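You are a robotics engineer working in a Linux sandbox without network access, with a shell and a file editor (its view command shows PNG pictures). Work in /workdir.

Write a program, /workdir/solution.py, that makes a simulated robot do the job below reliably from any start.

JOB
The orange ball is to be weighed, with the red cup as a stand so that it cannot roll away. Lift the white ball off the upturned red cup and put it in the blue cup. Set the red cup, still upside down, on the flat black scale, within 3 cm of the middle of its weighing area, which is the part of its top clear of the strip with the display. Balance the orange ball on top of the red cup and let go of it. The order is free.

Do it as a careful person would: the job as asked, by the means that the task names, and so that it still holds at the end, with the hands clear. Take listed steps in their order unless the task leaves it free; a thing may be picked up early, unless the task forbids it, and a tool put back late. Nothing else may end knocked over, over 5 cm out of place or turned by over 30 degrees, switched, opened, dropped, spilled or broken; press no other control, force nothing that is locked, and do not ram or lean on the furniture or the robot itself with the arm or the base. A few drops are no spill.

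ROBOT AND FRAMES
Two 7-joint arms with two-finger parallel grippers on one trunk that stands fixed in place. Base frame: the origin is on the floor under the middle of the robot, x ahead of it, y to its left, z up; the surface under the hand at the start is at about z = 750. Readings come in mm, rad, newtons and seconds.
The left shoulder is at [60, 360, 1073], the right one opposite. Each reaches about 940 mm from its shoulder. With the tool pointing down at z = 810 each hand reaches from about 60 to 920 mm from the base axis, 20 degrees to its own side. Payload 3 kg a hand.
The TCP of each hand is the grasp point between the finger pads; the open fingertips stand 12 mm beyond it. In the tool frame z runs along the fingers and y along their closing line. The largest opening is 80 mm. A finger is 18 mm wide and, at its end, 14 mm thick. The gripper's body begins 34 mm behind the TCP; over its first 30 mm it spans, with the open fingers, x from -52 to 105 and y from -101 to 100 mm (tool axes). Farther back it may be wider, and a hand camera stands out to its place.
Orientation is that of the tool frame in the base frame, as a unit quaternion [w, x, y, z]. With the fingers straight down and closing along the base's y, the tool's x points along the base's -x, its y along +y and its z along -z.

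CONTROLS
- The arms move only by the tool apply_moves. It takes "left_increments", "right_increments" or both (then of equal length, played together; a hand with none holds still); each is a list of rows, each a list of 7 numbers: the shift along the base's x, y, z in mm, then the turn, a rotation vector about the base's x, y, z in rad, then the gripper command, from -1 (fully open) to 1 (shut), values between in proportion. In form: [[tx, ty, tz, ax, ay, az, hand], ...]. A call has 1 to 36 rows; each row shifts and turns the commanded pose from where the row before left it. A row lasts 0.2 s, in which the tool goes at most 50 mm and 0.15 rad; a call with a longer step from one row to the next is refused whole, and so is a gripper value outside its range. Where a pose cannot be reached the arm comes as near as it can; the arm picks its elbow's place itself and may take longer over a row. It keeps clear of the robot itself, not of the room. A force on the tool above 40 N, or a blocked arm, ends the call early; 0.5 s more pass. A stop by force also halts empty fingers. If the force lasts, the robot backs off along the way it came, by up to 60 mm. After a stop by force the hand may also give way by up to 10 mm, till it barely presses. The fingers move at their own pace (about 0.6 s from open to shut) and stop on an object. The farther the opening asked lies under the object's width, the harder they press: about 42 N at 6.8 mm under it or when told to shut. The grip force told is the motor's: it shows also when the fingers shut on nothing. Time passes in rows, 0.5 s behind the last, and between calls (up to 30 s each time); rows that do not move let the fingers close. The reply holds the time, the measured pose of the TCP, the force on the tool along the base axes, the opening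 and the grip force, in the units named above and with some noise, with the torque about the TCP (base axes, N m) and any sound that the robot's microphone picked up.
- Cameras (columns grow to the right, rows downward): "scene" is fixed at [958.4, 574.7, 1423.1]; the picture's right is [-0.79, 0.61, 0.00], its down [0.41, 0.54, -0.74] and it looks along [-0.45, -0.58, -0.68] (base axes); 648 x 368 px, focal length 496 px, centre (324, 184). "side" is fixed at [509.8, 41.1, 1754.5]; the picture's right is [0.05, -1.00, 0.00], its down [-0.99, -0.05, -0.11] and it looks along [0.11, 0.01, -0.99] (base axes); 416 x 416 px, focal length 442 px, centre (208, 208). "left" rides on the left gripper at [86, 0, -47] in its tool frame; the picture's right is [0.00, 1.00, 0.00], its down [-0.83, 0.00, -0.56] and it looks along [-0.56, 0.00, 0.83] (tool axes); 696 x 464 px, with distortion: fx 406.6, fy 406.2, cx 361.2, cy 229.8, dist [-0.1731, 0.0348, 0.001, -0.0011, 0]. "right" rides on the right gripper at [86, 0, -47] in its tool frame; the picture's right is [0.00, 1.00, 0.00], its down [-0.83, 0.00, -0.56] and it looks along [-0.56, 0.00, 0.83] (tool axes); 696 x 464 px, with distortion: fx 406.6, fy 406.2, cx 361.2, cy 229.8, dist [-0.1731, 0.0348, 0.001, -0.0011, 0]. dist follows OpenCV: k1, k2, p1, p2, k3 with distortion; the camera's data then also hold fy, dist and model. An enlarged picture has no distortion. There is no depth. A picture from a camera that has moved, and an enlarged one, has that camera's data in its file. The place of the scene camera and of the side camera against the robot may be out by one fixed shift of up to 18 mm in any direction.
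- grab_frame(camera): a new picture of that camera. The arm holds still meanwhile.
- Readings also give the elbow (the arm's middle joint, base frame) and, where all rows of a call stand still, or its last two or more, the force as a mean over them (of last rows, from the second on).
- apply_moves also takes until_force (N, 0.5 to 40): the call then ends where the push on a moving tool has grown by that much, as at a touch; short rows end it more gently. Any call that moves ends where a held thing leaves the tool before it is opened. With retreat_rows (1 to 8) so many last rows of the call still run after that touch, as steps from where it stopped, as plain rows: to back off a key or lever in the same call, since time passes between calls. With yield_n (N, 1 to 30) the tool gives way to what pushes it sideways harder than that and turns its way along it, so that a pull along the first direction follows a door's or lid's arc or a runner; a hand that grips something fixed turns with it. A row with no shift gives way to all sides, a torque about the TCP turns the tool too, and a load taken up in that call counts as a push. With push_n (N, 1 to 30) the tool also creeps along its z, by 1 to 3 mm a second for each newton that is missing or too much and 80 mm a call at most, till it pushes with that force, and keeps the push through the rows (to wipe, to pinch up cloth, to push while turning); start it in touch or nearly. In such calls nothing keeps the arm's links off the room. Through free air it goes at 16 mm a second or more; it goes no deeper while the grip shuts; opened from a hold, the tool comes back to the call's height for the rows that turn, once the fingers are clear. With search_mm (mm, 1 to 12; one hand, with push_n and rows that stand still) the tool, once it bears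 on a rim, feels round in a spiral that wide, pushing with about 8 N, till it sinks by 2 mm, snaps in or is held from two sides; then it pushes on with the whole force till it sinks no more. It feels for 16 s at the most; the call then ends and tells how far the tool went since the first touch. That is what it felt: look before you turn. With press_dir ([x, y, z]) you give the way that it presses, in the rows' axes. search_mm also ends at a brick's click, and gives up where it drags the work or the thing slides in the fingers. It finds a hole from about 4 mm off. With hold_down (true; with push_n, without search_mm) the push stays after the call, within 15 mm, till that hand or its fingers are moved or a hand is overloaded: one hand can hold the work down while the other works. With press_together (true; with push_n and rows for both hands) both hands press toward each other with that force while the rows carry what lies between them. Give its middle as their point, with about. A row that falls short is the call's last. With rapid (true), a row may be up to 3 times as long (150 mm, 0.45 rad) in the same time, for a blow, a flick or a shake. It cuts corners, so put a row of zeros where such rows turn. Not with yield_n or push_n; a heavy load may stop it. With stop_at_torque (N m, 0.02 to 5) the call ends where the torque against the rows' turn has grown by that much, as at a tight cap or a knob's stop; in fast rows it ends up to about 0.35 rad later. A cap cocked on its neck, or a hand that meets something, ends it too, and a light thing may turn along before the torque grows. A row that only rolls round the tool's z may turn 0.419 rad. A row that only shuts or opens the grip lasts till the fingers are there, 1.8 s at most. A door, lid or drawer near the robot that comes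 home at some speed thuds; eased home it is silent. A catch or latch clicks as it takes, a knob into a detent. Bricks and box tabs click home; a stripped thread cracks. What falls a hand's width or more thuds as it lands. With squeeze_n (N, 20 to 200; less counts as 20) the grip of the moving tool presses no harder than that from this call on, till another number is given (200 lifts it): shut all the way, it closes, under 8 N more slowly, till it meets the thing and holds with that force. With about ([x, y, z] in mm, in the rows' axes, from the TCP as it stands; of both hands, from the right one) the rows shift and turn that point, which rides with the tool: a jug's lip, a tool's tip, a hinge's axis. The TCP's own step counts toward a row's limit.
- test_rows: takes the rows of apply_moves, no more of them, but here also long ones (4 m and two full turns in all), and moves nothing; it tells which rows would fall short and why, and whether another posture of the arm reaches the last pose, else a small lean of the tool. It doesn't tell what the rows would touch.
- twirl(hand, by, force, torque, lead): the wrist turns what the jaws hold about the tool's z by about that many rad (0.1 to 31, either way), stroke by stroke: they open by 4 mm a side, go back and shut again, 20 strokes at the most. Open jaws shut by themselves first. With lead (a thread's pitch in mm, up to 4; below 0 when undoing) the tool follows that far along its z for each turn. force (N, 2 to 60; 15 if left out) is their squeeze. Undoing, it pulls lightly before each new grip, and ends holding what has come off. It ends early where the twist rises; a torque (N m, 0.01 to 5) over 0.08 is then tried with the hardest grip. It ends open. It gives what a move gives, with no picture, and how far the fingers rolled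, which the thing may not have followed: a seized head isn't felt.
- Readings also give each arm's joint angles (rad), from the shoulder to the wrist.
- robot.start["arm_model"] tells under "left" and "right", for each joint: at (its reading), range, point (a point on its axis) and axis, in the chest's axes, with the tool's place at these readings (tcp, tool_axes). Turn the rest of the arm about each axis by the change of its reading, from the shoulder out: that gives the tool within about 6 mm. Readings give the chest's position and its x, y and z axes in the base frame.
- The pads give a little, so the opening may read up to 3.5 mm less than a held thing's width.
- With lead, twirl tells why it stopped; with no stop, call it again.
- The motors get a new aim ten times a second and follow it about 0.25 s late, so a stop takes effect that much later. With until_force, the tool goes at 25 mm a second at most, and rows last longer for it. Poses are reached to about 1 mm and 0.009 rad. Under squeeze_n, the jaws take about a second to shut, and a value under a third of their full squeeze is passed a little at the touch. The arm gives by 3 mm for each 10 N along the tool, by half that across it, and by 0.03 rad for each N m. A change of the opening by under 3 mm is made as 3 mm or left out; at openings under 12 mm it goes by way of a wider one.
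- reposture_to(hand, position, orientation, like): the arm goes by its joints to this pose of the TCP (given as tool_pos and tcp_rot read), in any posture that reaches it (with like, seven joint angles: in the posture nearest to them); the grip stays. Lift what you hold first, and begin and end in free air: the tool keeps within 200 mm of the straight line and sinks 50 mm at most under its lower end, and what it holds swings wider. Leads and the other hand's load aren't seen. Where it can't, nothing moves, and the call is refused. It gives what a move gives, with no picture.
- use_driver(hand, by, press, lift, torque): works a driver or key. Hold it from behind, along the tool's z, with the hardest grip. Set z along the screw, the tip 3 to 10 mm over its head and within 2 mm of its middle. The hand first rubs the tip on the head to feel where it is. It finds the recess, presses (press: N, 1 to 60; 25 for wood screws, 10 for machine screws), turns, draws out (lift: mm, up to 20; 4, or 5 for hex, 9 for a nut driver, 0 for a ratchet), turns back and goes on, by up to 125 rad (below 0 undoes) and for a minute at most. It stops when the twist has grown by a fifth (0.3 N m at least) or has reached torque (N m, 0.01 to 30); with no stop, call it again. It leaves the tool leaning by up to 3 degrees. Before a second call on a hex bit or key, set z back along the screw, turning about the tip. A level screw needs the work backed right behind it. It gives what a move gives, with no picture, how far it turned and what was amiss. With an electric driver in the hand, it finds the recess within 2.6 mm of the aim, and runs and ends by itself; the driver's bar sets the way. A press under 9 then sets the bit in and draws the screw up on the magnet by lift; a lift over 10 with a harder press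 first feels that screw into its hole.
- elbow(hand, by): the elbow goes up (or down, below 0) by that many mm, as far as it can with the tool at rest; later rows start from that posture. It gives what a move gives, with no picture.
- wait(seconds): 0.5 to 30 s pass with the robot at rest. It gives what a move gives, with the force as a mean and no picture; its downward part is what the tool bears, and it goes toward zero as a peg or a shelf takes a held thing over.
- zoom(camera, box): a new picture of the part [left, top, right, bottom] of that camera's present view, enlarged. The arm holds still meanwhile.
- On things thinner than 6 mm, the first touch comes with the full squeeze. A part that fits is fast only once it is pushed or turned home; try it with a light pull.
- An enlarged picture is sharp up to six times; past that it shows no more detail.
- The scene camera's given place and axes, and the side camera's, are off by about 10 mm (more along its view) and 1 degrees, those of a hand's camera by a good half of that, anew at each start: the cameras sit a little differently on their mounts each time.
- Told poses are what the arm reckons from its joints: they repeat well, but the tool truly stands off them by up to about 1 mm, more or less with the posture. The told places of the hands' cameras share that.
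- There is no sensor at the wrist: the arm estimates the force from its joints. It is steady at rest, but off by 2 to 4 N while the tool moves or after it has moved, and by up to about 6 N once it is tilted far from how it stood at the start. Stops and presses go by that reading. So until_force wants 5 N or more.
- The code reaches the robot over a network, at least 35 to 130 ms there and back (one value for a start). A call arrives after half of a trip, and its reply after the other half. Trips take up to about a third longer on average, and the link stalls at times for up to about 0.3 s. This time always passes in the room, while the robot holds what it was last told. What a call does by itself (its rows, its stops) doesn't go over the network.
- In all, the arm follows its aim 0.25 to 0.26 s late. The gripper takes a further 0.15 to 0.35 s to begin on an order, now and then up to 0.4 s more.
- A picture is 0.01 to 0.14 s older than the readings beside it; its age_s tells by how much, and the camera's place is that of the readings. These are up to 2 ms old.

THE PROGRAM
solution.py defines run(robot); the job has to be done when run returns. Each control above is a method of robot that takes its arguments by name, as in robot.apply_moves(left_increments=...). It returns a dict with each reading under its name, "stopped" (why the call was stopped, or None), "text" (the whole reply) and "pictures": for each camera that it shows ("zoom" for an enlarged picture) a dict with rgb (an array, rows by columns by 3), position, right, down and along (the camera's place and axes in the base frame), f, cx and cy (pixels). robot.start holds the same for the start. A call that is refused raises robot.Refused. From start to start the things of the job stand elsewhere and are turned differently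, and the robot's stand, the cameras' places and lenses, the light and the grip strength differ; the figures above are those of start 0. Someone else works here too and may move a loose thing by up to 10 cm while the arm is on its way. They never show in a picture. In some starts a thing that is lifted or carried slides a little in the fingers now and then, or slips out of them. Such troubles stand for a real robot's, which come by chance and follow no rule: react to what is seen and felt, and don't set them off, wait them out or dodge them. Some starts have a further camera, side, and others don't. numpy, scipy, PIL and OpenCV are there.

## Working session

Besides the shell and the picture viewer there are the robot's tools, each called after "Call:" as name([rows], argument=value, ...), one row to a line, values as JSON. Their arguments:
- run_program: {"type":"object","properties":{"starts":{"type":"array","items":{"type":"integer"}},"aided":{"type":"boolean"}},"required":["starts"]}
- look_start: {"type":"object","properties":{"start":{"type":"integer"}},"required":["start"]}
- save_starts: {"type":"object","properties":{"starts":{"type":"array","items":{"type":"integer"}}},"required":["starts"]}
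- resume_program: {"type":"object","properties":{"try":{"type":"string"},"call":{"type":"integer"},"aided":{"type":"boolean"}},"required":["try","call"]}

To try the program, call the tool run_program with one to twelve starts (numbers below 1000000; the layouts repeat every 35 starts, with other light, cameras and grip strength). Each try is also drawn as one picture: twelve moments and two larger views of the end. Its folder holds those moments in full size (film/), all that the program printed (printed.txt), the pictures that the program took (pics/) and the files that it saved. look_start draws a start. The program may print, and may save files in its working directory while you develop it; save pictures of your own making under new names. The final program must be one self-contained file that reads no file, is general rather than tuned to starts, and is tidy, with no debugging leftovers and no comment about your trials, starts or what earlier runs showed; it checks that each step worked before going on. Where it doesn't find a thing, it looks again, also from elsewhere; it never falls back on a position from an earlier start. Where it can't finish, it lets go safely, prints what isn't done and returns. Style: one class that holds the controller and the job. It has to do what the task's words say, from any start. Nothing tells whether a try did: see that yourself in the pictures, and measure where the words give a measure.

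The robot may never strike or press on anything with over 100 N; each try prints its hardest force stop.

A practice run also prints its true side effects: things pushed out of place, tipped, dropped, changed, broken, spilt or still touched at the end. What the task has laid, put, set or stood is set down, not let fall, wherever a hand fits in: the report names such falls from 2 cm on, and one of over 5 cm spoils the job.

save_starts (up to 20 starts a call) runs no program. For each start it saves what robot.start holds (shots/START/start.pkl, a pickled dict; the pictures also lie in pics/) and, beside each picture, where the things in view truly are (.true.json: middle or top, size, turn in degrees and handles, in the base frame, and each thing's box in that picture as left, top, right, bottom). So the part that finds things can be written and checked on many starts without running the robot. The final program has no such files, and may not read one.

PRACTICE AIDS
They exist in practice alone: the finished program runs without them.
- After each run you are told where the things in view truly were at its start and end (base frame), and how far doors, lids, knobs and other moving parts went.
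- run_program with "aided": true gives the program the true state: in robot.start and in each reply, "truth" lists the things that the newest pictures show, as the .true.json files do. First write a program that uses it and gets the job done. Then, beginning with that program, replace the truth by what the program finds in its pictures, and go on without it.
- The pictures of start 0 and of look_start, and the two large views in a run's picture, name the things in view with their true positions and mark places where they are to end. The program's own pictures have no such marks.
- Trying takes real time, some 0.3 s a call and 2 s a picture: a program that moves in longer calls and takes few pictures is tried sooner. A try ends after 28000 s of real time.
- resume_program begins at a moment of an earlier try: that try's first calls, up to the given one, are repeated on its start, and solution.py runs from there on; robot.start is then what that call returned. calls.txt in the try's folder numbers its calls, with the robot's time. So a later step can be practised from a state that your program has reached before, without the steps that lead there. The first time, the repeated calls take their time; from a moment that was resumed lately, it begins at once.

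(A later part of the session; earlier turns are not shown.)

View /workdir/my/a.png

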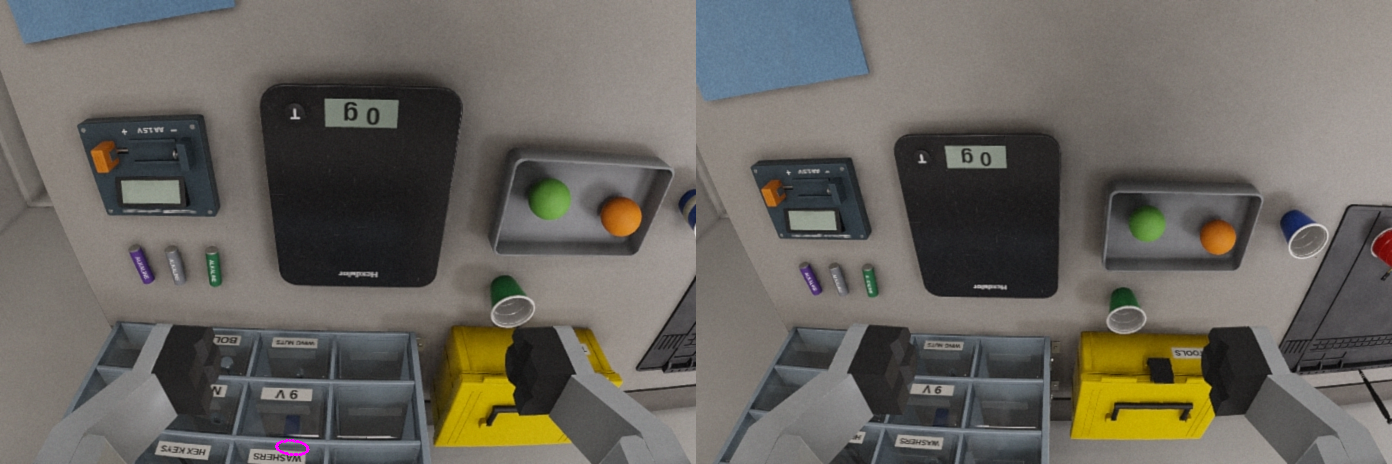

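```bash
cd /workdir && wc -l main.py dbg.py && cat -n main.py | sed -n 1,420p
```

```text
  996 main.py
   84 dbg.py
 1080 total
     1	"""Stand the orange ball on the upturned red cup on the scale; the white ball goes in the blue cup.
     2	
     3	Things are found in the hand cameras by fitting their outlines. Each camera is first calibrated
     4	on a ball. Every step is a pick and a place that is checked by sight and repeated if need be.
     5	A thing that one hand cannot bring all the way is set down on bare table for the other hand.
     6	Lengths are in mm, angles in rad, places in the base frame.
     7	"""
     8	from itertools import product
     9	from types import SimpleNamespace
    10	
    11	import cv2
    12	import numpy as np
    13	from scipy.optimize import least_squares
    14	from scipy.spatial import ConvexHull
    15	from scipy.spatial.transform import Rotation
    16	
    17	# The robot.
    18	HANDS = ("left", "right")
    19	SIDE = {"left": 1, "right": -1}
    20	UP = np.array([0.0, 0.0, 1.0])
    21	FINGERS_DOWN = np.diag([-1.0, 1.0, -1.0])
    22	SHOULDER = np.array([60.0, 360.0, 1073.0])
    23	ARM_LENGTH, WRIST_BACK, WRIST_ASIDE = 718.0, 207.0, 88.0
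    24	CAMERA_AT, CAMERA_ALONG = np.array([86.0, 0.0, -47.0]), np.array([-0.56, 0.0, 0.83])
    25	HAND_BOXES = (((-27, -101, -90), (27, 101, -34)),
    26	              ((65, -20, -80), (106, 20, -34)),
    27	              ((-53, -26, -100), (-27, 26, -50)))
    28	FINGERTIP = 12.0
    29	HOME = np.array([400.0, 400.0, 1030.0])
    30	# Where the left hand looks the table over from; the right hand's places mirror them.
    31	LOOKOUTS = ((440, 180, 1080), (620, 260, 1040), (600, 30, 1000), (280, 100, 1030),
    32	            (320, 440, 1060), (560, 540, 1060))
    33	# The tool's turn, the ball's distance from the camera and its shift off the camera's axis.
    34	CALIBRATION_VIEWS = (((0, 0, 0), 300, (0, 0, 0)), ((0, 0, 0.75), 225, (0, 50, 0)),
    35	                     ((0.3, 0, 0), 225, (33, 0, 22)), ((0, 0, -0.75), 225, (0, -50, 0)),
    36	                     ((-0.3, 0, 0), 225, (-25, 0, -17)), ((0, 0, 0), 175, (0, 0, 0)))
    37	YAWS = np.radians(np.arange(-105, 106, 15))
    38	LEANS = np.radians([0, 8, 16, 24, 32])
    39	
    40	# The things. A ball's place is its middle, a cup's the middle of what it stands on.
    41	TABLE = 750.0
    42	BALL_R = 20.0
    43	CUP_HEIGHT, CUP_RIM_R, CUP_WIDE_R, CUP_NARROW_R = 45.0, 25.0, 22.7, 15.5
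    44	BALL_ON_CUP, BALL_IN_CUP = 64.0, 22.0
    45	SCALE_HALF, SCALE_TOP, PAN_FROM_MIDDLE, DISPLAY_FROM_MIDDLE = (110.0, 85.0), 768.0, 18.0, 86.0
    46	TRAY_HALF, TRAY_TOP = (53.5, 83.5), 778.0
    47	TOOLBOX_TOP, TOOLBOX_HANDLE = 840.0, 14.0
    48	WHITE, ORANGE, RED, BLUE = "white ball", "orange ball", "red cup", "blue cup"
    49	GREEN_BALL, GREEN_CUP, SCALE, TRAY, TOOLBOX = "green ball", "green cup", "scale", "tray", "tool box"
    50	BALLS, CUPS = (WHITE, ORANGE, GREEN_BALL), (RED, BLUE, GREEN_CUP)
    51	# Least hue, greatest hue and least saturation.
    52	COLOURS = {RED: (-14, 12, 0.45), ORANGE: (15, 45, 0.5), TOOLBOX: (42, 64, 0.55),
    53	           GREEN_BALL: (85, 113, 0.33), GREEN_CUP: (115, 155, 0.3), BLUE: (216, 242, 0.33)}
    54	
    55	# The job.
    56	TARGETS = {WHITE: BLUE, RED: SCALE, ORANGE: RED}
    57	WORDING = {WHITE: "the white ball in the blue cup",
    58	           RED: "the red cup upside down in the middle of the scale",
    59	           ORANGE: "the orange ball on top of the red cup"}
    60	MAX_TRANSFERS = 16
    61	HOVER = 55.0
    62	OPENINGS = {WHITE: 56.0, ORANGE: 50.0, RED: 64.0}
    63	# How far above a thing's place the TCP takes it.
    64	GRIP_HEIGHTS = {WHITE: 2.0, ORANGE: -2.0, RED: 26.0}
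    65	RELAY_COST = 8.0
    66	SPARE_SPOTS = np.array(list(product(range(380, 561, 20), range(-160, 161, 20), [TABLE])))
    67	TOUCH_N, SQUEEZE_N = 7.0, 20.0
    68	
    69	
    70	def unit(vectors):
    71	    return vectors / np.maximum(np.linalg.norm(vectors, axis=-1, keepdims=True), 1e-9)
    72	
    73	
    74	def apart(a, b):
    75	    """Horizontal distance between places."""
    76	    return np.linalg.norm((np.asarray(a) - b)[..., :2], axis=-1)
    77	
    78	
    79	def turn(vector):
    80	    return Rotation.from_rotvec(vector).as_matrix()
    81	
    82	
    83	def angle_between(a, b):
    84	    return np.arccos(np.clip((np.sum(a * b) - 1) / 2, -1, 1))
    85	
    86	
    87	def grid(*axes):
    88	    return np.stack(np.meshgrid(*axes, indexing="ij"), axis=-1).astype(float)
    89	
    90	
    91	def circle(radius, height=0.0, count=72):
    92	    angles = np.linspace(0, 2 * np.pi, count, endpoint=False)
    93	    return np.column_stack([radius * np.cos(angles), radius * np.sin(angles), np.full(count, height)])
    94	
    95	
    96	def sample(image, pixels):
    97	    """The image's values at pixels of any array shape."""
    98	    flat = pixels.reshape(-1, 2).astype(np.float32)
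    99	    padded = np.resize(flat, (len(flat) // 512 + 1, 512, 2))
   100	    values = cv2.remap(image, padded, None, cv2.INTER_LINEAR, borderMode=cv2.BORDER_REPLICATE)
   101	    return values.reshape(-1, *image.shape[2:])[:len(flat)].reshape(pixels.shape[:-1] + image.shape[2:])
   102	
   103	
   104	def distort(view, points):
   105	    k1, k2, p1, p2, k3 = view.dist
   106	    x, y = points[..., 0], points[..., 1]
   107	    r2 = x * x + y * y
   108	    gain = 1 + r2 * (k1 + r2 * (k2 + r2 * k3))
   109	    return np.stack([x * gain + 2 * p1 * x * y + p2 * (r2 + 2 * x * x),
   110	                     y * gain + 2 * p2 * x * y + p1 * (r2 + 2 * y * y)], axis=-1)
   111	
   112	
   113	def project(view, points):
   114	    local = (points - view.eye) @ view.axes
   115	    ideal = np.clip(local[..., :2] / np.maximum(local[..., 2:], 1.0), -3, 3)
   116	    return distort(view, ideal) * view.focal + view.centre
   117	
   118	
   119	def in_picture(view, pixels, margin=3):
   120	    return ((pixels > margin) & (pixels < view.size - 1 - margin)).all(axis=-1)
   121	
   122	
   123	def above_fingers(view, pixels):
   124	    """Whether pixels lie in the part of a hand's picture that its fingers never hide."""
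   125	    return in_picture(view, pixels) & (pixels[..., 1] < view.centre[1] + 0.2 * view.focal[1])
   126	
   127	
   128	def point_at_height(view, pixel, height):
   129	    """Where the ray through a pixel meets a level plane."""
   130	    seen = (np.asarray(pixel, float) - view.centre) / view.focal
   131	    ideal = seen.copy()
   132	    for _ in range(15):
   133	        ideal += seen - distort(view, ideal)
   134	    ray = view.axes @ np.append(ideal, 1.0)
   135	    return view.eye + ray * (height - view.eye[2]) / min(ray[2], -0.05)
   136	
   137	
   138	def ball_ring(view, middles, radius=BALL_R, count=72):
   139	    """The circles along which balls show their outlines to the camera."""
   140	    sight = (middles - view.eye)[..., None, :]
   141	    ratio = radius / np.linalg.norm(sight, axis=-1, keepdims=True)
   142	    across = unit(np.cross(sight, view.axes[:, 1]))
   143	    ring = circle(radius, count=count)
   144	    spokes = ring[:, :1] * across + ring[:, 1:2] * np.cross(unit(sight), across)
   145	    return view.eye + sight * (1 - ratio ** 2) + spokes * np.sqrt(np.maximum(1 - ratio ** 2, 0))
   146	
   147	
   148	def outline(view, model, count=72):
   149	    """Evenly spread points on a convex model's outline, and their outward normals in the picture."""
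   150	    pixels = project(view, model)
   151	    hull = cv2.convexHull(pixels.astype(np.float32), returnPoints=False).ravel()
   152	    loop = np.append(hull, hull[0])
   153	    length = np.append(0, np.cumsum(np.linalg.norm(np.diff(pixels[loop], axis=0), axis=1)))
   154	    stations = np.linspace(0, length[-1], count, endpoint=False)
   155	    points = np.column_stack([np.interp(stations, length, model[loop, k]) for k in range(3)])
   156	    pixels = project(view, points)
   157	    normals = unit(np.roll(pixels, -1, axis=0) - np.roll(pixels, 1, axis=0))[:, ::-1] * [1, -1]
   158	    return points, normals * np.sign(np.sum(normals * (pixels - pixels.mean(axis=0))))
   159	
   160	
   161	def rectangle(middle, half, yaw):
   162	    return middle + grid((-half[0], half[0]), (-half[1], half[1]), [0]).reshape(-1, 3) @ turn(yaw * UP).T
   163	
   164	
   165	def block(corners, top, hollow=False):
   166	    """An upright obstacle on a convex footprint; a hollow one is only its wall."""
   167	    return SimpleNamespace(sides=ConvexHull(corners[:, :2]).equations, top=top, hollow=hollow)
   168	
   169	
   170	def gap_to(solid, points):
   171	    """Distance of points from a block; below zero inside it."""
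   172	    aside = (points[..., :2] @ solid.sides[:, :2].T + solid.sides[:, 2]).max(axis=-1)
   173	    if solid.hollow:
   174	        aside = np.abs(aside) - 2
   175	    above = points[..., 2] - solid.top
   176	    return np.hypot(np.maximum(aside, 0), np.maximum(above, 0)) + np.minimum(np.maximum(aside, above), 0)
   177	
   178	
   179	def finger_points(opening):
   180	    """Points on the two fingers, in the tool frame; the fingers thicken towards the hand."""
   181	    points = grid((-9, 0, 9), (0, 0.5, 1), np.linspace(-30, FINGERTIP, 8)).reshape(-1, 3)
   182	    points[:, 1] = opening / 2 + points[:, 1] * (14 + 0.3 * (FINGERTIP - points[:, 2]))
   183	    return np.concatenate([points, points * [1, -1, 1]])
   184	
   185	
   186	def hand_points(opening):
   187	    """Points on the gripper, its camera and its fingers, in the tool frame."""
   188	    boxes = [grid(*(np.linspace(a, b, int((b - a) / 14) + 2) for a, b in zip(low, high))).reshape(-1, 3)
   189	             for low, high in HAND_BOXES]
   190	    return np.concatenate(boxes + [finger_points(opening)])
   191	
   192	
   193	def shoulder(hand):
   194	    return SHOULDER * [1, SIDE[hand], 1]
   195	
   196	
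   197	def in_reach(hand, position, rotation):
   198	    """Whether the wrist can stand where this pose of the tool needs it, with some bend to spare."""
   199	    local = (position - shoulder(hand)) @ rotation
   200	    stretch = np.hypot(local[2] - WRIST_BACK, np.hypot(*local[:2]) - WRIST_ASIDE)
   201	    return 220 < stretch < ARM_LENGTH - 15
   202	
   203	
   204	class BallWeigher:
   205	    """The controller of both arms and the job that they do."""
   206	
   207	    def __init__(self, robot):
   208	        self.robot = robot
   209	        self.readings = robot.start
   210	        self.opening = {hand: 80.0 for hand in HANDS}
   211	        self.mount = {hand: np.zeros(6) for hand in HANDS}
   212	        self.places = {}
   213	        self.fixtures = {}
   214	        self.toolbox_cells = np.zeros((0, 2))
   215	        self.bare = np.zeros(len(SPARE_SPOTS), bool)
   216	        self.held = None
   217	        self.set_down = set()
   218	        self.done = set()
   219	
   220	    # ---------------------------------------------------------------- seeing
   221	
   222	    def snap(self, hand):
   223	        return self.make_view(self.robot.grab_frame(camera=hand)["pictures"][hand], self.mount[hand])
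   224	
   225	    def look(self, hand):
   226	        """Take a picture with a hand's camera and note where the things in it are."""
   227	        view = self.snap(hand)
   228	        self.note_things(view)
   229	        return view
   230	
   231	    def make_view(self, picture, mount):
   232	        image = cv2.GaussianBlur(picture["rgb"].astype(np.float32), (0, 0), 0.8)
   233	        some = image[::4, ::4].reshape(-1, 3)
   234	        some = some[some.min(axis=1) > 0.7 * some.max(axis=1)]
   235	        grey = some.mean(axis=1)
   236	        low, high = np.percentile(grey, (60, 92))
   237	        image /= np.median(some[(grey >= low) & (grey <= high)], axis=0)
   238	        hue, saturation, value = cv2.split(cv2.cvtColor(image, cv2.COLOR_RGB2HSV))
   239	        told = np.column_stack([picture["right"], picture["down"], picture["along"]])
   240	        view = SimpleNamespace(
   241	            image=image, grey=image.min(axis=2), hue=np.where(hue > 300, hue - 360, hue),
   242	            saturation=np.where(value > 0.1, saturation, 0).astype(np.float32),
   243	            size=np.array(image.shape[1::-1]), dist=picture.get("dist", np.zeros(5)),
   244	            focal=np.array([picture["f"], picture.get("fy", picture["f"])]),
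   245	            centre=np.array([picture["cx"], picture["cy"]]),
   246	            told_eye=np.array(picture["position"]), told_axes=Rotation.from_matrix(told).as_matrix(),
   247	            found={})
   248	        self.correct_view(view, mount)
   249	        return view
   250	
   251	    @staticmethod
   252	    def correct_view(view, mount):
   253	        """Apply the shift and turn by which the camera sits off its told place."""
   254	        view.eye = view.told_eye + view.told_axes @ mount[:3]
   255	        view.axes = view.told_axes @ turn(mount[3:])
   256	
   257	    def note_things(self, view):
   258	        carried = self.held.name if self.held else None
   259	        finders = {RED: self.find_upturned_cup, BLUE: self.find_open_cup, GREEN_CUP: self.find_open_cup,
   260	                   ORANGE: self.find_ball, GREEN_BALL: self.find_ball, WHITE: self.find_white_ball}
   261	        self.find_scale(view)
   262	        self.find_tray(view)
   263	        self.find_toolbox(view)
   264	        self.note_bare_spots(view)
   265	        for name, finder in finders.items():
   266	            place = None if name == carried else finder(view, name)
   267	            if place is not None:
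   268	                view.found[name] = self.places[name] = place
   269	
   270	    @staticmethod
   271	    def colour_mask(view, name):
   272	        low, high, saturation = COLOURS[name]
   273	        return ((view.hue > low) & (view.hue < high) & (view.saturation > saturation)).astype(np.uint8)
   274	
   275	    def blobs(self, view, name, least_area):
   276	        """Middle pixels of the largest patches of a thing's colour; the area is in square mm."""
   277	        mask = cv2.morphologyEx(self.colour_mask(view, name), cv2.MORPH_OPEN, np.ones((3, 3), np.uint8))
   278	        _, _, stats, middles = cv2.connectedComponentsWithStats(mask)
   279	        patches = []
   280	        for k in 1 + np.argsort(-stats[1:, cv2.CC_STAT_AREA])[:4]:
   281	            depth = (point_at_height(view, middles[k], TABLE + BALL_R) - view.eye) @ view.axes[:, 2]
   282	            if depth < 900 and stats[k, cv2.CC_STAT_AREA] * (depth / view.focal[0]) ** 2 > least_area:
   283	                patches.append(middles[k])
   284	        return patches
   285	
   286	    @staticmethod
   287	    def fit_outline(view, model_at, guess, contrast, sweep, doubt):
   288	        """Shift a model until its outline lies on the picture's edges.
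   289	
   290	        contrast(pixels, normals) rates edges, sweep is how far the guess may be off sideways and
   291	        doubt(place) gives the weighted departure from what is known beforehand.
   292	        Returns the place and the share of the outline that fits.
   293	        """
   294	        place = np.array(guess, float)
   295	        zoom = view.focal[0] / max((place - view.eye) @ view.axes[:, 2], 40.0)
   296	        if sweep:
   297	            points, normals = outline(view, model_at(place), 40)
   298	            steps = np.arange(-sweep, sweep + 1, 1.5)
   299	            shifts = grid(steps, steps, [0]).reshape(-1, 3)
   300	            pixels = project(view, points + shifts[:, None])
   301	            ratings = np.clip(contrast(pixels, normals * max(1.5, zoom)), 0, 0.15) * in_picture(view, pixels)
   302	            place += shifts[ratings.sum(axis=1).argmax()]
   303	        for reach in (4.0, 2.0, 1.0):
   304	            points, normals = outline(view, model_at(place))
   305	            span = np.ceil(max(reach * zoom, 2.0))
   306	            offsets = np.arange(-span, span + 0.1, 0.25)
   307	            pixels = project(view, points)[:, None] + offsets[:, None] * normals[:, None]
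   308	            ratings = contrast(pixels, normals[:, None])
   309	            edges = pixels[np.arange(len(points)), ratings.argmax(axis=1)]
   310	            usable = in_picture(view, edges) & (ratings.max(axis=1) > 0.02)
   311	            if usable.sum() < 15:
   312	                return place, 0.0
   313	
   314	            def misses(shift):
   315	                return np.sum((project(view, points + shift) - edges) * normals, axis=1)[usable]
   316	
   317	            def residuals(shift):
   318	                miss = misses(shift) / max(0.6, 0.2 * reach * zoom)
   319	                return np.append(np.sign(miss) * np.sqrt(np.log1p(miss ** 2)), doubt(place + shift))
   320	
   321	            shift = least_squares(residuals, np.zeros(3), max_nfev=15).x
   322	            place += shift
   323	        return place, np.sum(np.abs(misses(shift)) < max(0.9, 0.5 * zoom)) / len(points)
   324	
   325	    def fit_ball(self, view, guess, sweep, doubt=None, squash=np.eye(3)):
   326	        def model_at(place):
   327	            return place + (ball_ring(view, place) - place) @ squash
   328	
   329	        def contrast(pixels, normals):
   330	            step = sample(view.image, pixels - normals) - sample(view.image, pixels + normals)
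   331	            return np.linalg.norm(step, axis=-1) / np.sqrt(3)
   332	
   333	        return self.fit_outline(view, model_at, guess, contrast, sweep,
   334	                                doubt or (lambda place: (place[2] - guess[2]) / 15))
   335	
   336	    @staticmethod
   337	    def ball_face(view, place):
   338	        """Pixels spread over a ball's face."""
   339	        rings = [ball_ring(view, place, radius, 24) for radius in (4.0, 10.0, 16.0)]
   340	        pixels = project(view, np.concatenate(rings))
   341	        return pixels[in_picture(view, pixels)]
   342	
   343	    def find_ball(self, view, name):
   344	        mask = self.colour_mask(view, name).astype(np.float32)
   345	        best, best_share = None, 0.6
   346	        for pixel, height in product(self.blobs(view, name, 600), (TABLE + 24, SCALE_TOP + 55)):
   347	            place, share = self.fit_ball(view, point_at_height(view, pixel, height), 6)
   348	            if (share > best_share and TABLE < place[2] < SCALE_TOP + 90
   349	                    and sample(mask, self.ball_face(view, place)).mean() > 0.7):
   350	                best, best_share = place, share
   351	        return best
   352	
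   353	    def find_white_ball(self, view, name):
   354	        """Look for it in the blue cup, on the red cup and where it was."""
   355	        if BLUE in view.found and self.ball_lies_in(view, view.found[BLUE]):
   356	            return view.found[BLUE] + BALL_IN_CUP * UP
   357	        hints = [view.found[RED] + BALL_ON_CUP * UP] if RED in view.found else []
   358	        hints += [self.places[name]] if name in self.places else []
   359	        for guess in hints:
   360	            place = self.confirm_white_ball(view, guess)
   361	            if place is not None:
   362	                return place
   363	        return None
   364	
   365	    @staticmethod
   366	    def ball_lies_in(view, cup):
   367	        """An empty cup grows darker with depth; a ball in it is much lighter than the wall round it."""
   368	        shades = []
   369	        for radii in ((6, 10, 14), (23.5, 25)):
   370	            points = np.concatenate([ball_ring(view, cup + BALL_IN_CUP * UP, radius) for radius in radii])
   371	            way_up = (cup[2] + CUP_HEIGHT - points[:, 2:]) / (view.eye[2] - points[:, 2:])
   372	            pixels = project(view, points[apart(points + way_up * (view.eye - points), cup) < CUP_RIM_R - 4.5])
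   373	            if len(pixels) < 10 or not above_fingers(view, pixels).all():
   374	                return False
   375	            shades.append(np.median(sample(view.grey, pixels)))
   376	        return shades[0] > 1.22 * shades[1]
   377	
   378	    def confirm_white_ball(self, view, guess, sweep=4.5):
   379	        place, share = self.fit_ball(view, guess, sweep)
   380	        if share < 0.6 or np.linalg.norm(place - guess) > sweep + 10:
   381	            return None
   382	        face = self.ball_face(view, place)
   383	        if len(face) < 30 or np.median(sample(view.saturation, face)) > 0.2:
   384	            return None
   385	        return place if np.percentile(sample(view.grey, face), 70) > 0.85 else None
   386	
   387	    def search_white_ball(self, view):
   388	        """Try the ball-sized patches that are lightest against what lies round them."""
   389	        cells = grid(np.arange(100, 1100, 3), np.arange(-800, 800, 3), [TABLE + 30])[:, :, 0]
   390	        pixels = project(view, cells)
   391	        flat = sample(view.image[..., 1], pixels)
   392	        lightness = (cv2.GaussianBlur(flat, (0, 0), 3) - cv2.GaussianBlur(flat, (0, 0), 7)) * in_picture(view, pixels)
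   393	        peaks = (lightness == cv2.dilate(lightness, np.ones((15, 15)))) & (lightness > 0.02)
   394	        for pixel in pixels[peaks][np.argsort(-lightness[peaks])[:12]]:
   395	            guess = point_at_height(view, pixel, TABLE + 30)
   396	            guess = point_at_height(view, pixel, self.support_height(guess) + BALL_R)
   397	            place = self.confirm_white_ball(view, guess, 12)
   398	            if place is not None:
   399	                return place
   400	        return None
   401	
   402	    def shows(self, view, name):
   403	        """Whether a view shows a thing. No colour gives the white ball away, so it is searched for."""
   404	        if name == WHITE and name not in view.found:
   405	            place = self.search_white_ball(view)
   406	            if place is not None:
   407	                view.found[name] = self.places[name] = place
   408	        return name in view.found
   409	
   410	    def support_height(self, place):
   411	        """The height of what a cup at this place stands on."""
   412	        scale = self.fixtures.get(SCALE)
   413	        on_scale = scale is not None and gap_to(scale, np.append(place[:2], TABLE)) < 0
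   414	        return SCALE_TOP if on_scale else TABLE + 1
   415	
   416	    def fit_red_cup(self, view, guess, sweep, doubt, attitude=np.eye(3)):
   417	        redness = view.image[..., 0] - view.image[..., 1:].max(axis=2)
   418	        wall = np.concatenate([circle(CUP_WIDE_R, 2.8), circle(CUP_NARROW_R, CUP_HEIGHT - 0.7)]) @ attitude.T
   419	
   420	        def contrast(pixels, normals):
```

```bash
cd /workdir && cat -n main.py | sed -n 420,720p
```

```text
   420	        def contrast(pixels, normals):
   421	            return (sample(redness, pixels - normals) - sample(redness, pixels + normals)) / 2
   422	
   423	        return self.fit_outline(view, lambda place: place + wall, guess, contrast, sweep, doubt)
   424	
   425	    def find_upturned_cup(self, view, name):
   426	        mask = self.colour_mask(view, name).astype(np.float32)
   427	        best, best_share = None, 0.45
   428	        for pixel in self.blobs(view, name, 350):
   429	            height = self.support_height(point_at_height(view, pixel, TABLE + 30))
   430	            guess = point_at_height(view, pixel, height + 18) - 18 * UP
   431	            place, share = self.fit_red_cup(view, guess, 18, lambda place: (place[2] - height) / 2)
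   432	            wall = circle(CUP_WIDE_R - 3, 8)
   433	            near_wall = place + wall[unit(wall)[:, :2] @ unit((view.eye - place)[:2]) > 0.3]
   434	            if share > best_share and sample(mask, project(view, near_wall)).mean() > 0.8:
   435	                best, best_share = place, share
   436	        return best
   437	
   438	    def find_open_cup(self, view, name):
   439	        """An upright cup shows a white rim with some of its coloured wall below."""
   440	        mask = self.colour_mask(view, name).astype(np.float32)
   441	        rim = circle(CUP_RIM_R - 1.2, CUP_HEIGHT - 1)
   442	        best, best_share = None, 0.55
   443	        for pixel in self.blobs(view, name, 60):
   444	            height = self.support_height(point_at_height(view, pixel, TABLE + 15))
   445	            guess = point_at_height(view, pixel, height + 15) - 15 * UP
   446	            guess[:2] += 12 * unit((guess - view.eye)[:2])
   447	            width = max(2.5, 2.5 * view.focal[0] / np.linalg.norm(guess + rim[0] - view.eye))
   448	
   449	            def contrast(pixels, normals):
   450	                beside = [sample(view.grey, pixels + side * width * unit(normals)) for side in (-1, 1)]
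   451	                return sample(view.grey, pixels) - (np.maximum(*beside) + np.mean(beside, axis=0)) / 2
   452	
   453	            place, share = self.fit_outline(view, lambda place: place + rim, guess, contrast, 18,
   454	                                            lambda place: (place[2] - height) / 2)
   455	            foot = place + 4 * UP + np.append(14 * unit((view.eye - place)[:2]), 0)
   456	            if share > best_share and sample(mask, project(view, foot + circle(3))).mean() > 0.3:
   457	                best, best_share = place, share
   458	        return best
   459	
   460	    @staticmethod
   461	    def find_rectangle(view, image, half, height, rate, region):
   462	        """The best match of a level rectangle's four sides, as middle, yaw and share of its outline.
   463	
   464	        rate(inner, on, outer) rates a side from the image's values across it; region is the middle
   465	        and the half width of the square that is searched.
   466	        """
   467	        cell, middle, span = 3.0, region[0], region[1] + max(half) + 12
   468	        steps = np.arange(-span, span + 1, cell)
   469	        cells = grid(steps, steps, [0])[:, :, 0]
   470	        pixels = project(view, cells + [middle[0], middle[1], height])
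   471	        flat = np.where(in_picture(view, pixels), sample(image, pixels), np.nan).astype(np.float32)
   472	        best = (None, 0.0, 0.0)
   473	        for yaw in np.radians(np.arange(-90, 90, 3)):
   474	            spots = cells @ turn(yaw * UP).T
   475	            turned = cv2.remap(flat, ((spots[..., 1::-1] + span) / cell).astype(np.float32), None,
   476	                               cv2.INTER_LINEAR, borderValue=np.nan)
   477	            total = np.zeros_like(turned)
   478	            for axis, side in product((0, 1), (-1, 1)):
   479	                inner, outer = np.roll(turned, side, axis), np.roll(turned, -side, axis)
   480	                rating = np.nan_to_num(np.clip(rate(inner, turned, outer), 0, 1))
   481	                length = int((half[1 - axis] - 15) / cell) * 2 + 1
   482	                rating = cv2.blur(rating, (length, 1) if axis == 0 else (1, length))
   483	                total += np.roll(rating, -side * round(half[axis] / cell), axis) / 4
   484	            total[np.abs(cells).max(axis=-1) > region[1]] = 0
   485	            peak = np.unravel_index(total.argmax(), total.shape)
   486	            if total[peak] > best[2]:
   487	                best = (spots[peak] + [middle[0], middle[1], height], yaw, total[peak])
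   488	        return best
   489	
   490	    def find_scale(self, view):
   491	        """The scale is a dark rectangle of known size with a light display at one end."""
   492	        if view.eye[2] < TABLE + 220:
   493	            return
   494	        region = (point_at_height(view, view.centre, SCALE_TOP), 260)
   495	        middle, yaw, share = self.find_rectangle(
   496	            view, np.log(view.image.mean(axis=2) + 0.05), SCALE_HALF, SCALE_TOP - 3,
   497	            lambda inner, on, outer: (outer - inner) / 0.35, region)
   498	        view.debug_scale = (middle, yaw, share)
   499	        if share < 0.7:
   500	            return
   501	        lights = []
   502	        for end in (yaw, yaw + np.pi):
   503	            patch = grid(np.arange(-9, 10, 3) - DISPLAY_FROM_MIDDLE, np.arange(-24, 25, 4), [3]).reshape(-1, 3)
   504	            frame = patch + [30, 0, 0]
   505	            on, beside = (sample(view.grey, project(view, middle + p @ turn(end * UP).T)) for p in (patch, frame))
   506	            lights.append(np.median(on) - np.median(beside))
   507	        view.debug_scale += (lights,)
   508	        if max(lights) > 0.15:
   509	            yaw += np.pi * np.argmax(lights)
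   510	            self.fixtures[SCALE] = block(rectangle(middle, SCALE_HALF, yaw), SCALE_TOP)
   511	            pan = middle + turn(yaw * UP) @ [PAN_FROM_MIDDLE, 0, 3]
   512	            view.found[SCALE] = self.places[SCALE] = pan
   513	
   514	    def find_tray(self, view):
   515	        """The tray is the rectangle of light ridges round the balls."""
   516	        balls = self.blobs(view, GREEN_BALL, 600)
   517	        if not balls or view.eye[2] < TABLE + 160:
   518	            return
   519	        middle, yaw, share = self.find_rectangle(
   520	            view, np.log(view.grey + 0.05), TRAY_HALF, TRAY_TOP - 1,
   521	            lambda inner, on, outer: (on - np.minimum(inner, outer)) / 0.15 - np.maximum(np.maximum(inner, outer) - on, 0) / 0.3,
   522	            (point_at_height(view, balls[0], TABLE + 24), 75))
   523	        view.debug_tray = (middle, yaw, share)
   524	        if share > 0.6:
   525	            self.fixtures[TRAY] = block(rectangle(middle, TRAY_HALF, yaw), TRAY_TOP, hollow=True)
   526	
   527	    def find_toolbox(self, view):
   528	        """Its footprint is where both the foot and the top of a column look yellow."""
   529	        yellow = self.colour_mask(view, TOOLBOX).astype(np.float32)
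   530	        columns = grid(np.arange(400, 1150, 4), np.arange(-600, 600, 4), (TABLE + 8, TOOLBOX_TOP - 4))
   531	        pixels = project(view, columns)
   532	        inside = (in_picture(view, pixels) & (sample(yellow, pixels) > 0.5)).all(axis=-1)
   533	        inside = cv2.morphologyEx(inside.astype(np.uint8), cv2.MORPH_OPEN, np.ones((3, 3), np.uint8)) > 0
   534	        if inside.any():
   535	            self.toolbox_cells = np.concatenate([self.toolbox_cells, columns[inside][:, 0, :2]])
   536	            self.fixtures[TOOLBOX] = block(self.toolbox_cells, TOOLBOX_TOP + TOOLBOX_HANDLE)
   537	
   538	    def note_bare_spots(self, view):
   539	        """Mark the spots in the reach of both hands that show nothing but plain table top."""
   540	        steps = np.arange(-50, 51, 5)
   541	        pixels = project(view, SPARE_SPOTS[:, None, None] + grid(steps, steps, [0])[:, :, 0])
   542	        shades = np.log(sample(view.grey, pixels) + 0.05)
   543	        roughness = np.maximum(*(np.abs(np.diff(shades, axis=k)).max(axis=(1, 2)) for k in (1, 2)))
   544	        seen = in_picture(view, pixels).all(axis=(1, 2))
   545	        self.bare |= seen & (roughness < 0.15) & (shades.min(axis=(1, 2)) > -0.7)
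   546	
   547	    def still_there(self, view, name):
   548	        """A check from so near that the fingers hide part of the thing."""
   549	        place = self.places[name]
   550	        if name in BALLS:
   551	            seen, share = self.fit_ball(view, place, 0, lambda seen: (seen - place) / 3)
   552	            return share > 0.2 and apart(seen, place) < 5
   553	        wall = circle(17.0, 15.0)
   554	        pixels = project(view, place + wall[unit(wall[:, :2]) @ unit((view.eye - place)[:2]) > 0.6])
   555	        return sample(self.colour_mask(view, name).astype(np.float32), pixels).mean() > 0.8
   556	
   557	    def scale_below(self, view):
   558	        """Whether all that is seen round the middle of the weighing area is as dark as the scale."""
   559	        steps = np.arange(-48, 49, 4)
   560	        pixels = project(view, self.places[SCALE] + grid(steps, steps, [0]).reshape(-1, 3))
   561	        position, rotation = self.pose(self.held.hand)
   562	        cup = position + rotation @ self.held.offset
   563	        load = project(view, np.concatenate([cup + circle(CUP_RIM_R + 4, z) for z in (-15, CUP_HEIGHT)]))
   564	        seen = above_fingers(view, pixels) & (gap_to(block(load, np.inf), np.pad(pixels, ((0, 0), (0, 1)))) > 0)
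   565	        shades = sample(view.grey, pixels[seen])
   566	        view.debug_below = (seen.sum(), np.percentile(shades, (50, 90, 97, 100)))
   567	        return np.mean(shades > 0.6) < 0.03
   568	
   569	    def measure_grip(self, view):
   570	        """See where the held ball sits in the fingers, as it may have slid."""
   571	        position, rotation = self.pose(self.held.hand)
   572	        guess = position + rotation @ self.held.offset
   573	        width = self.readings[f"{self.held.hand}_grip_width"] + 1
   574	        squash = rotation @ np.diag([1, width / (2 * BALL_R), 1]) @ rotation.T
   575	        place, share = self.fit_ball(view, guess, 9, lambda place: (place - guess) @ rotation / [3, 1.5, 4], squash)
   576	        offset = (place - position) @ rotation
   577	        if share > 0.25 and abs(offset[1]) < 4 and np.linalg.norm(offset) < 16:
   578	            self.held.offset = offset
   579	
   580	    # ---------------------------------------------------------------- moving
   581	
   582	    def pose(self, hand):
   583	        w, x, y, z = self.readings[f"{hand}_tcp_rot"]
   584	        return np.array(self.readings[f"{hand}_tool_pos"]), Rotation.from_quat([x, y, z, w]).as_matrix()
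   585	
   586	    def play(self, hand, rows, **options):
   587	        """Run rows with the grip as it is set. Returns whether all of them ran."""
   588	        rows = [[*map(float, row), 1 - self.opening[hand] / 40] for row in rows]
   589	        for first in range(0, len(rows), 36):
   590	            self.readings = self.robot.apply_moves(**{f"{hand}_increments": rows[first:first + 36]}, **options)
   591	            if self.readings["stopped"]:
   592	                self.readings = self.robot.wait(seconds=1.0)
   593	                return False
   594	        return True
   595	
   596	    def move(self, hand, position, rotation=None, step=45.0, **options):
   597	        """Go in a straight line with a soft start and end, by at most step in a row."""
   598	        start, turned = self.pose(hand)
   599	        spin = np.zeros(3) if rotation is None else Rotation.from_matrix(rotation @ turned.T).as_rotvec()
   600	        shift = position - start
   601	        count = int(np.ceil(1.5 * max(np.linalg.norm(shift) / step, np.linalg.norm(spin) / 0.14, 1)))
   602	        time = np.linspace(0, 1, count + 1)
   603	        shares = np.diff(time * time * (3 - 2 * time))
   604	        return self.play(hand, np.outer(shares, np.append(shift, spin)), **options)
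   605	
   606	    def set_grip(self, hand, opening):
   607	        if opening != self.opening[hand]:
   608	            self.opening[hand] = opening
   609	            self.play(hand, np.zeros((1, 6)), squeeze_n=SQUEEZE_N)
   610	
   611	    def holding(self):
   612	        """Whether the thing that was picked up is still between the fingers."""
   613	        if self.held and self.readings[f"{self.held.hand}_grip_width"] < 22:
   614	            print(f"The {self.held.name} has left the fingers.")
   615	            self.places[self.held.name] = np.append(self.pose(self.held.hand)[0][:2], TABLE + BALL_R)
   616	            self.held = None
   617	        return self.held is not None
   618	
   619	    def obstacles(self, *left_out):
   620	        solids = dict(self.fixtures)
   621	        for name, place in self.places.items():
   622	            if name in BALLS:
   623	                solids[name] = block(place + circle(BALL_R, count=12), place[2] + BALL_R)
   624	            elif name in CUPS:
   625	                solids[name] = block(place + circle(CUP_RIM_R, count=12), place[2] + CUP_HEIGHT)
   626	        carried = self.held.name if self.held else None
   627	        return [solid for name, solid in solids.items() if name not in (carried, *left_out)]
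   628	
   629	    def travel(self, hand, position, rotation):
   630	        """Go to a pose in free air, rising on the way as far as the things below need it."""
   631	        start, turned = self.pose(hand)
   632	        spin = Rotation.from_matrix(rotation @ turned.T).as_rotvec()
   633	        body = hand_points(self.readings[f"{hand}_grip_width"])
   634	        loaded = self.held is not None and self.held.hand == hand
   635	        if loaded:
   636	            is_ball = self.held.name in BALLS
   637	            foot = circle(BALL_R, -BALL_R, 12) if is_ball else circle(CUP_RIM_R, 0, 12)
   638	            body = np.concatenate([body, self.held.offset + foot @ (turned if is_ball else self.held.rotation)])
   639	        shares = np.linspace(0, 1, int(apart(start, position) / 15 + 6 * np.linalg.norm(spin)) + 2)
   640	        swept = np.array([body @ (turn(share * spin) @ turned).T for share in shares])
   641	        solids = self.obstacles()
   642	        margin = 20 if loaded else 12
   643	        for height in np.arange(TABLE + (50 if loaded else 110), TABLE + 300, 8):
   644	            first, last = (np.append(end[:2], max(end[2], height)) for end in (start, position))
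   645	            points = swept + (first + shares[:, None] * (last - first))[:, None]
   646	            if all(gap_to(solid, points[points[..., 2] < solid.top + 25]).min(initial=99) > margin for solid in solids):
   647	                break
   648	        step = 25.0 if loaded else 45.0
   649	        for target, attitude in ((first, turned), (last, rotation), (position, rotation), (position, rotation)):
   650	            now, current = self.pose(hand)
   651	            if np.linalg.norm(target - now) > 2 or angle_between(attitude, current) > 0.03:
   652	                if not self.move(hand, target, attitude, step):
   653	                    return False
   654	        return np.linalg.norm(self.pose(hand)[0] - position) < 5
   655	
   656	    def go_home(self, hand):
   657	        self.travel(hand, HOME * [1, SIDE[hand], 1], FINGERS_DOWN)
   658	
   659	    def make_room_for(self, hand):
   660	        other = HANDS[1 - HANDS.index(hand)]
   661	        if SIDE[other] * self.pose(other)[0][1] < HOME[1] - 50:
   662	            self.go_home(other)
   663	
   664	    # ---------------------------------------------------------------- finding
   665	
   666	    def look_at(self, hand, place, distance=260.0, rotation=FINGERS_DOWN, aside=(0, 0, 0)):
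   667	        """Take a picture with a place near the middle of it."""
   668	        position = place - rotation @ (CAMERA_AT + distance * CAMERA_ALONG + aside)
   669	        position[2] = max(position[2], TABLE + 130)
   670	        outward = unit(np.append((position - shoulder(hand))[:2], 0))
   671	        for pull in np.arange(0, 400, 5) * (1 if apart(position, shoulder(hand)) > 500 else -1):
   672	            if in_reach(hand, position - pull * outward, rotation):
   673	                self.make_room_for(hand)
   674	                self.travel(hand, position - pull * outward, rotation)
   675	                break
   676	        return self.look(hand)
   677	
   678	    def look_out(self, hand, lookout):
   679	        self.make_room_for(hand)
   680	        self.travel(hand, np.multiply(lookout, [1, SIDE[hand], 1]), FINGERS_DOWN)
   681	        return self.look(hand)
   682	
   683	    def inspect(self, name, hand=None):
   684	        """Look at a thing where it was last seen. Returns the view if it shows the thing."""
   685	        if name not in self.places:
   686	            return None
   687	        hand = hand or min(HANDS, key=lambda hand: apart(shoulder(hand), self.places[name]))
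   688	        for distance in (380.0, 440.0) if name == SCALE else (260.0, 380.0):
   689	            view = self.look_at(hand, self.places[name], distance)
   690	            if self.shows(view, name):
   691	                return view
   692	        return None
   693	
   694	    def find(self, name):
   695	        """A fresh view of a thing; where it is not at its last place, the table is searched."""
   696	        view = self.inspect(name)
   697	        for lookout, hand in product(LOOKOUTS, HANDS):
   698	            if view is None and self.shows(self.look_out(hand, lookout), name):
   699	                view = self.inspect(name)
   700	        if view is None:
   701	            raise RuntimeError(f"the {name} is not to be seen")
   702	        return view
   703	
   704	    def calibrate(self, hand):
   705	        """Find how the hand's camera sits on its mount, from views of one ball all round."""
   706	        for lookout in LOOKOUTS:
   707	            found = self.look_out(hand, lookout).found
   708	            balls = [name for name in BALLS if name in found]
   709	            if not balls:
   710	                continue
   711	            name = min(balls, key=lambda name: apart(shoulder(hand), found[name]))
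   712	            sightings = []
   713	            for spin, distance, aside in CALIBRATION_VIEWS:
   714	                view = self.look_at(hand, self.places[name], distance, turn(spin) @ FINGERS_DOWN, aside)
   715	                if name in view.found:
   716	                    sightings.append((view, (view.found[name] - view.eye) @ view.axes))
   717	            if len(sightings) >= len(CALIBRATION_VIEWS) - 1 and self.solve_mount(hand, sightings):
   718	                return
   719	        raise RuntimeError(f"the {hand} camera could not be calibrated")
   720	
```

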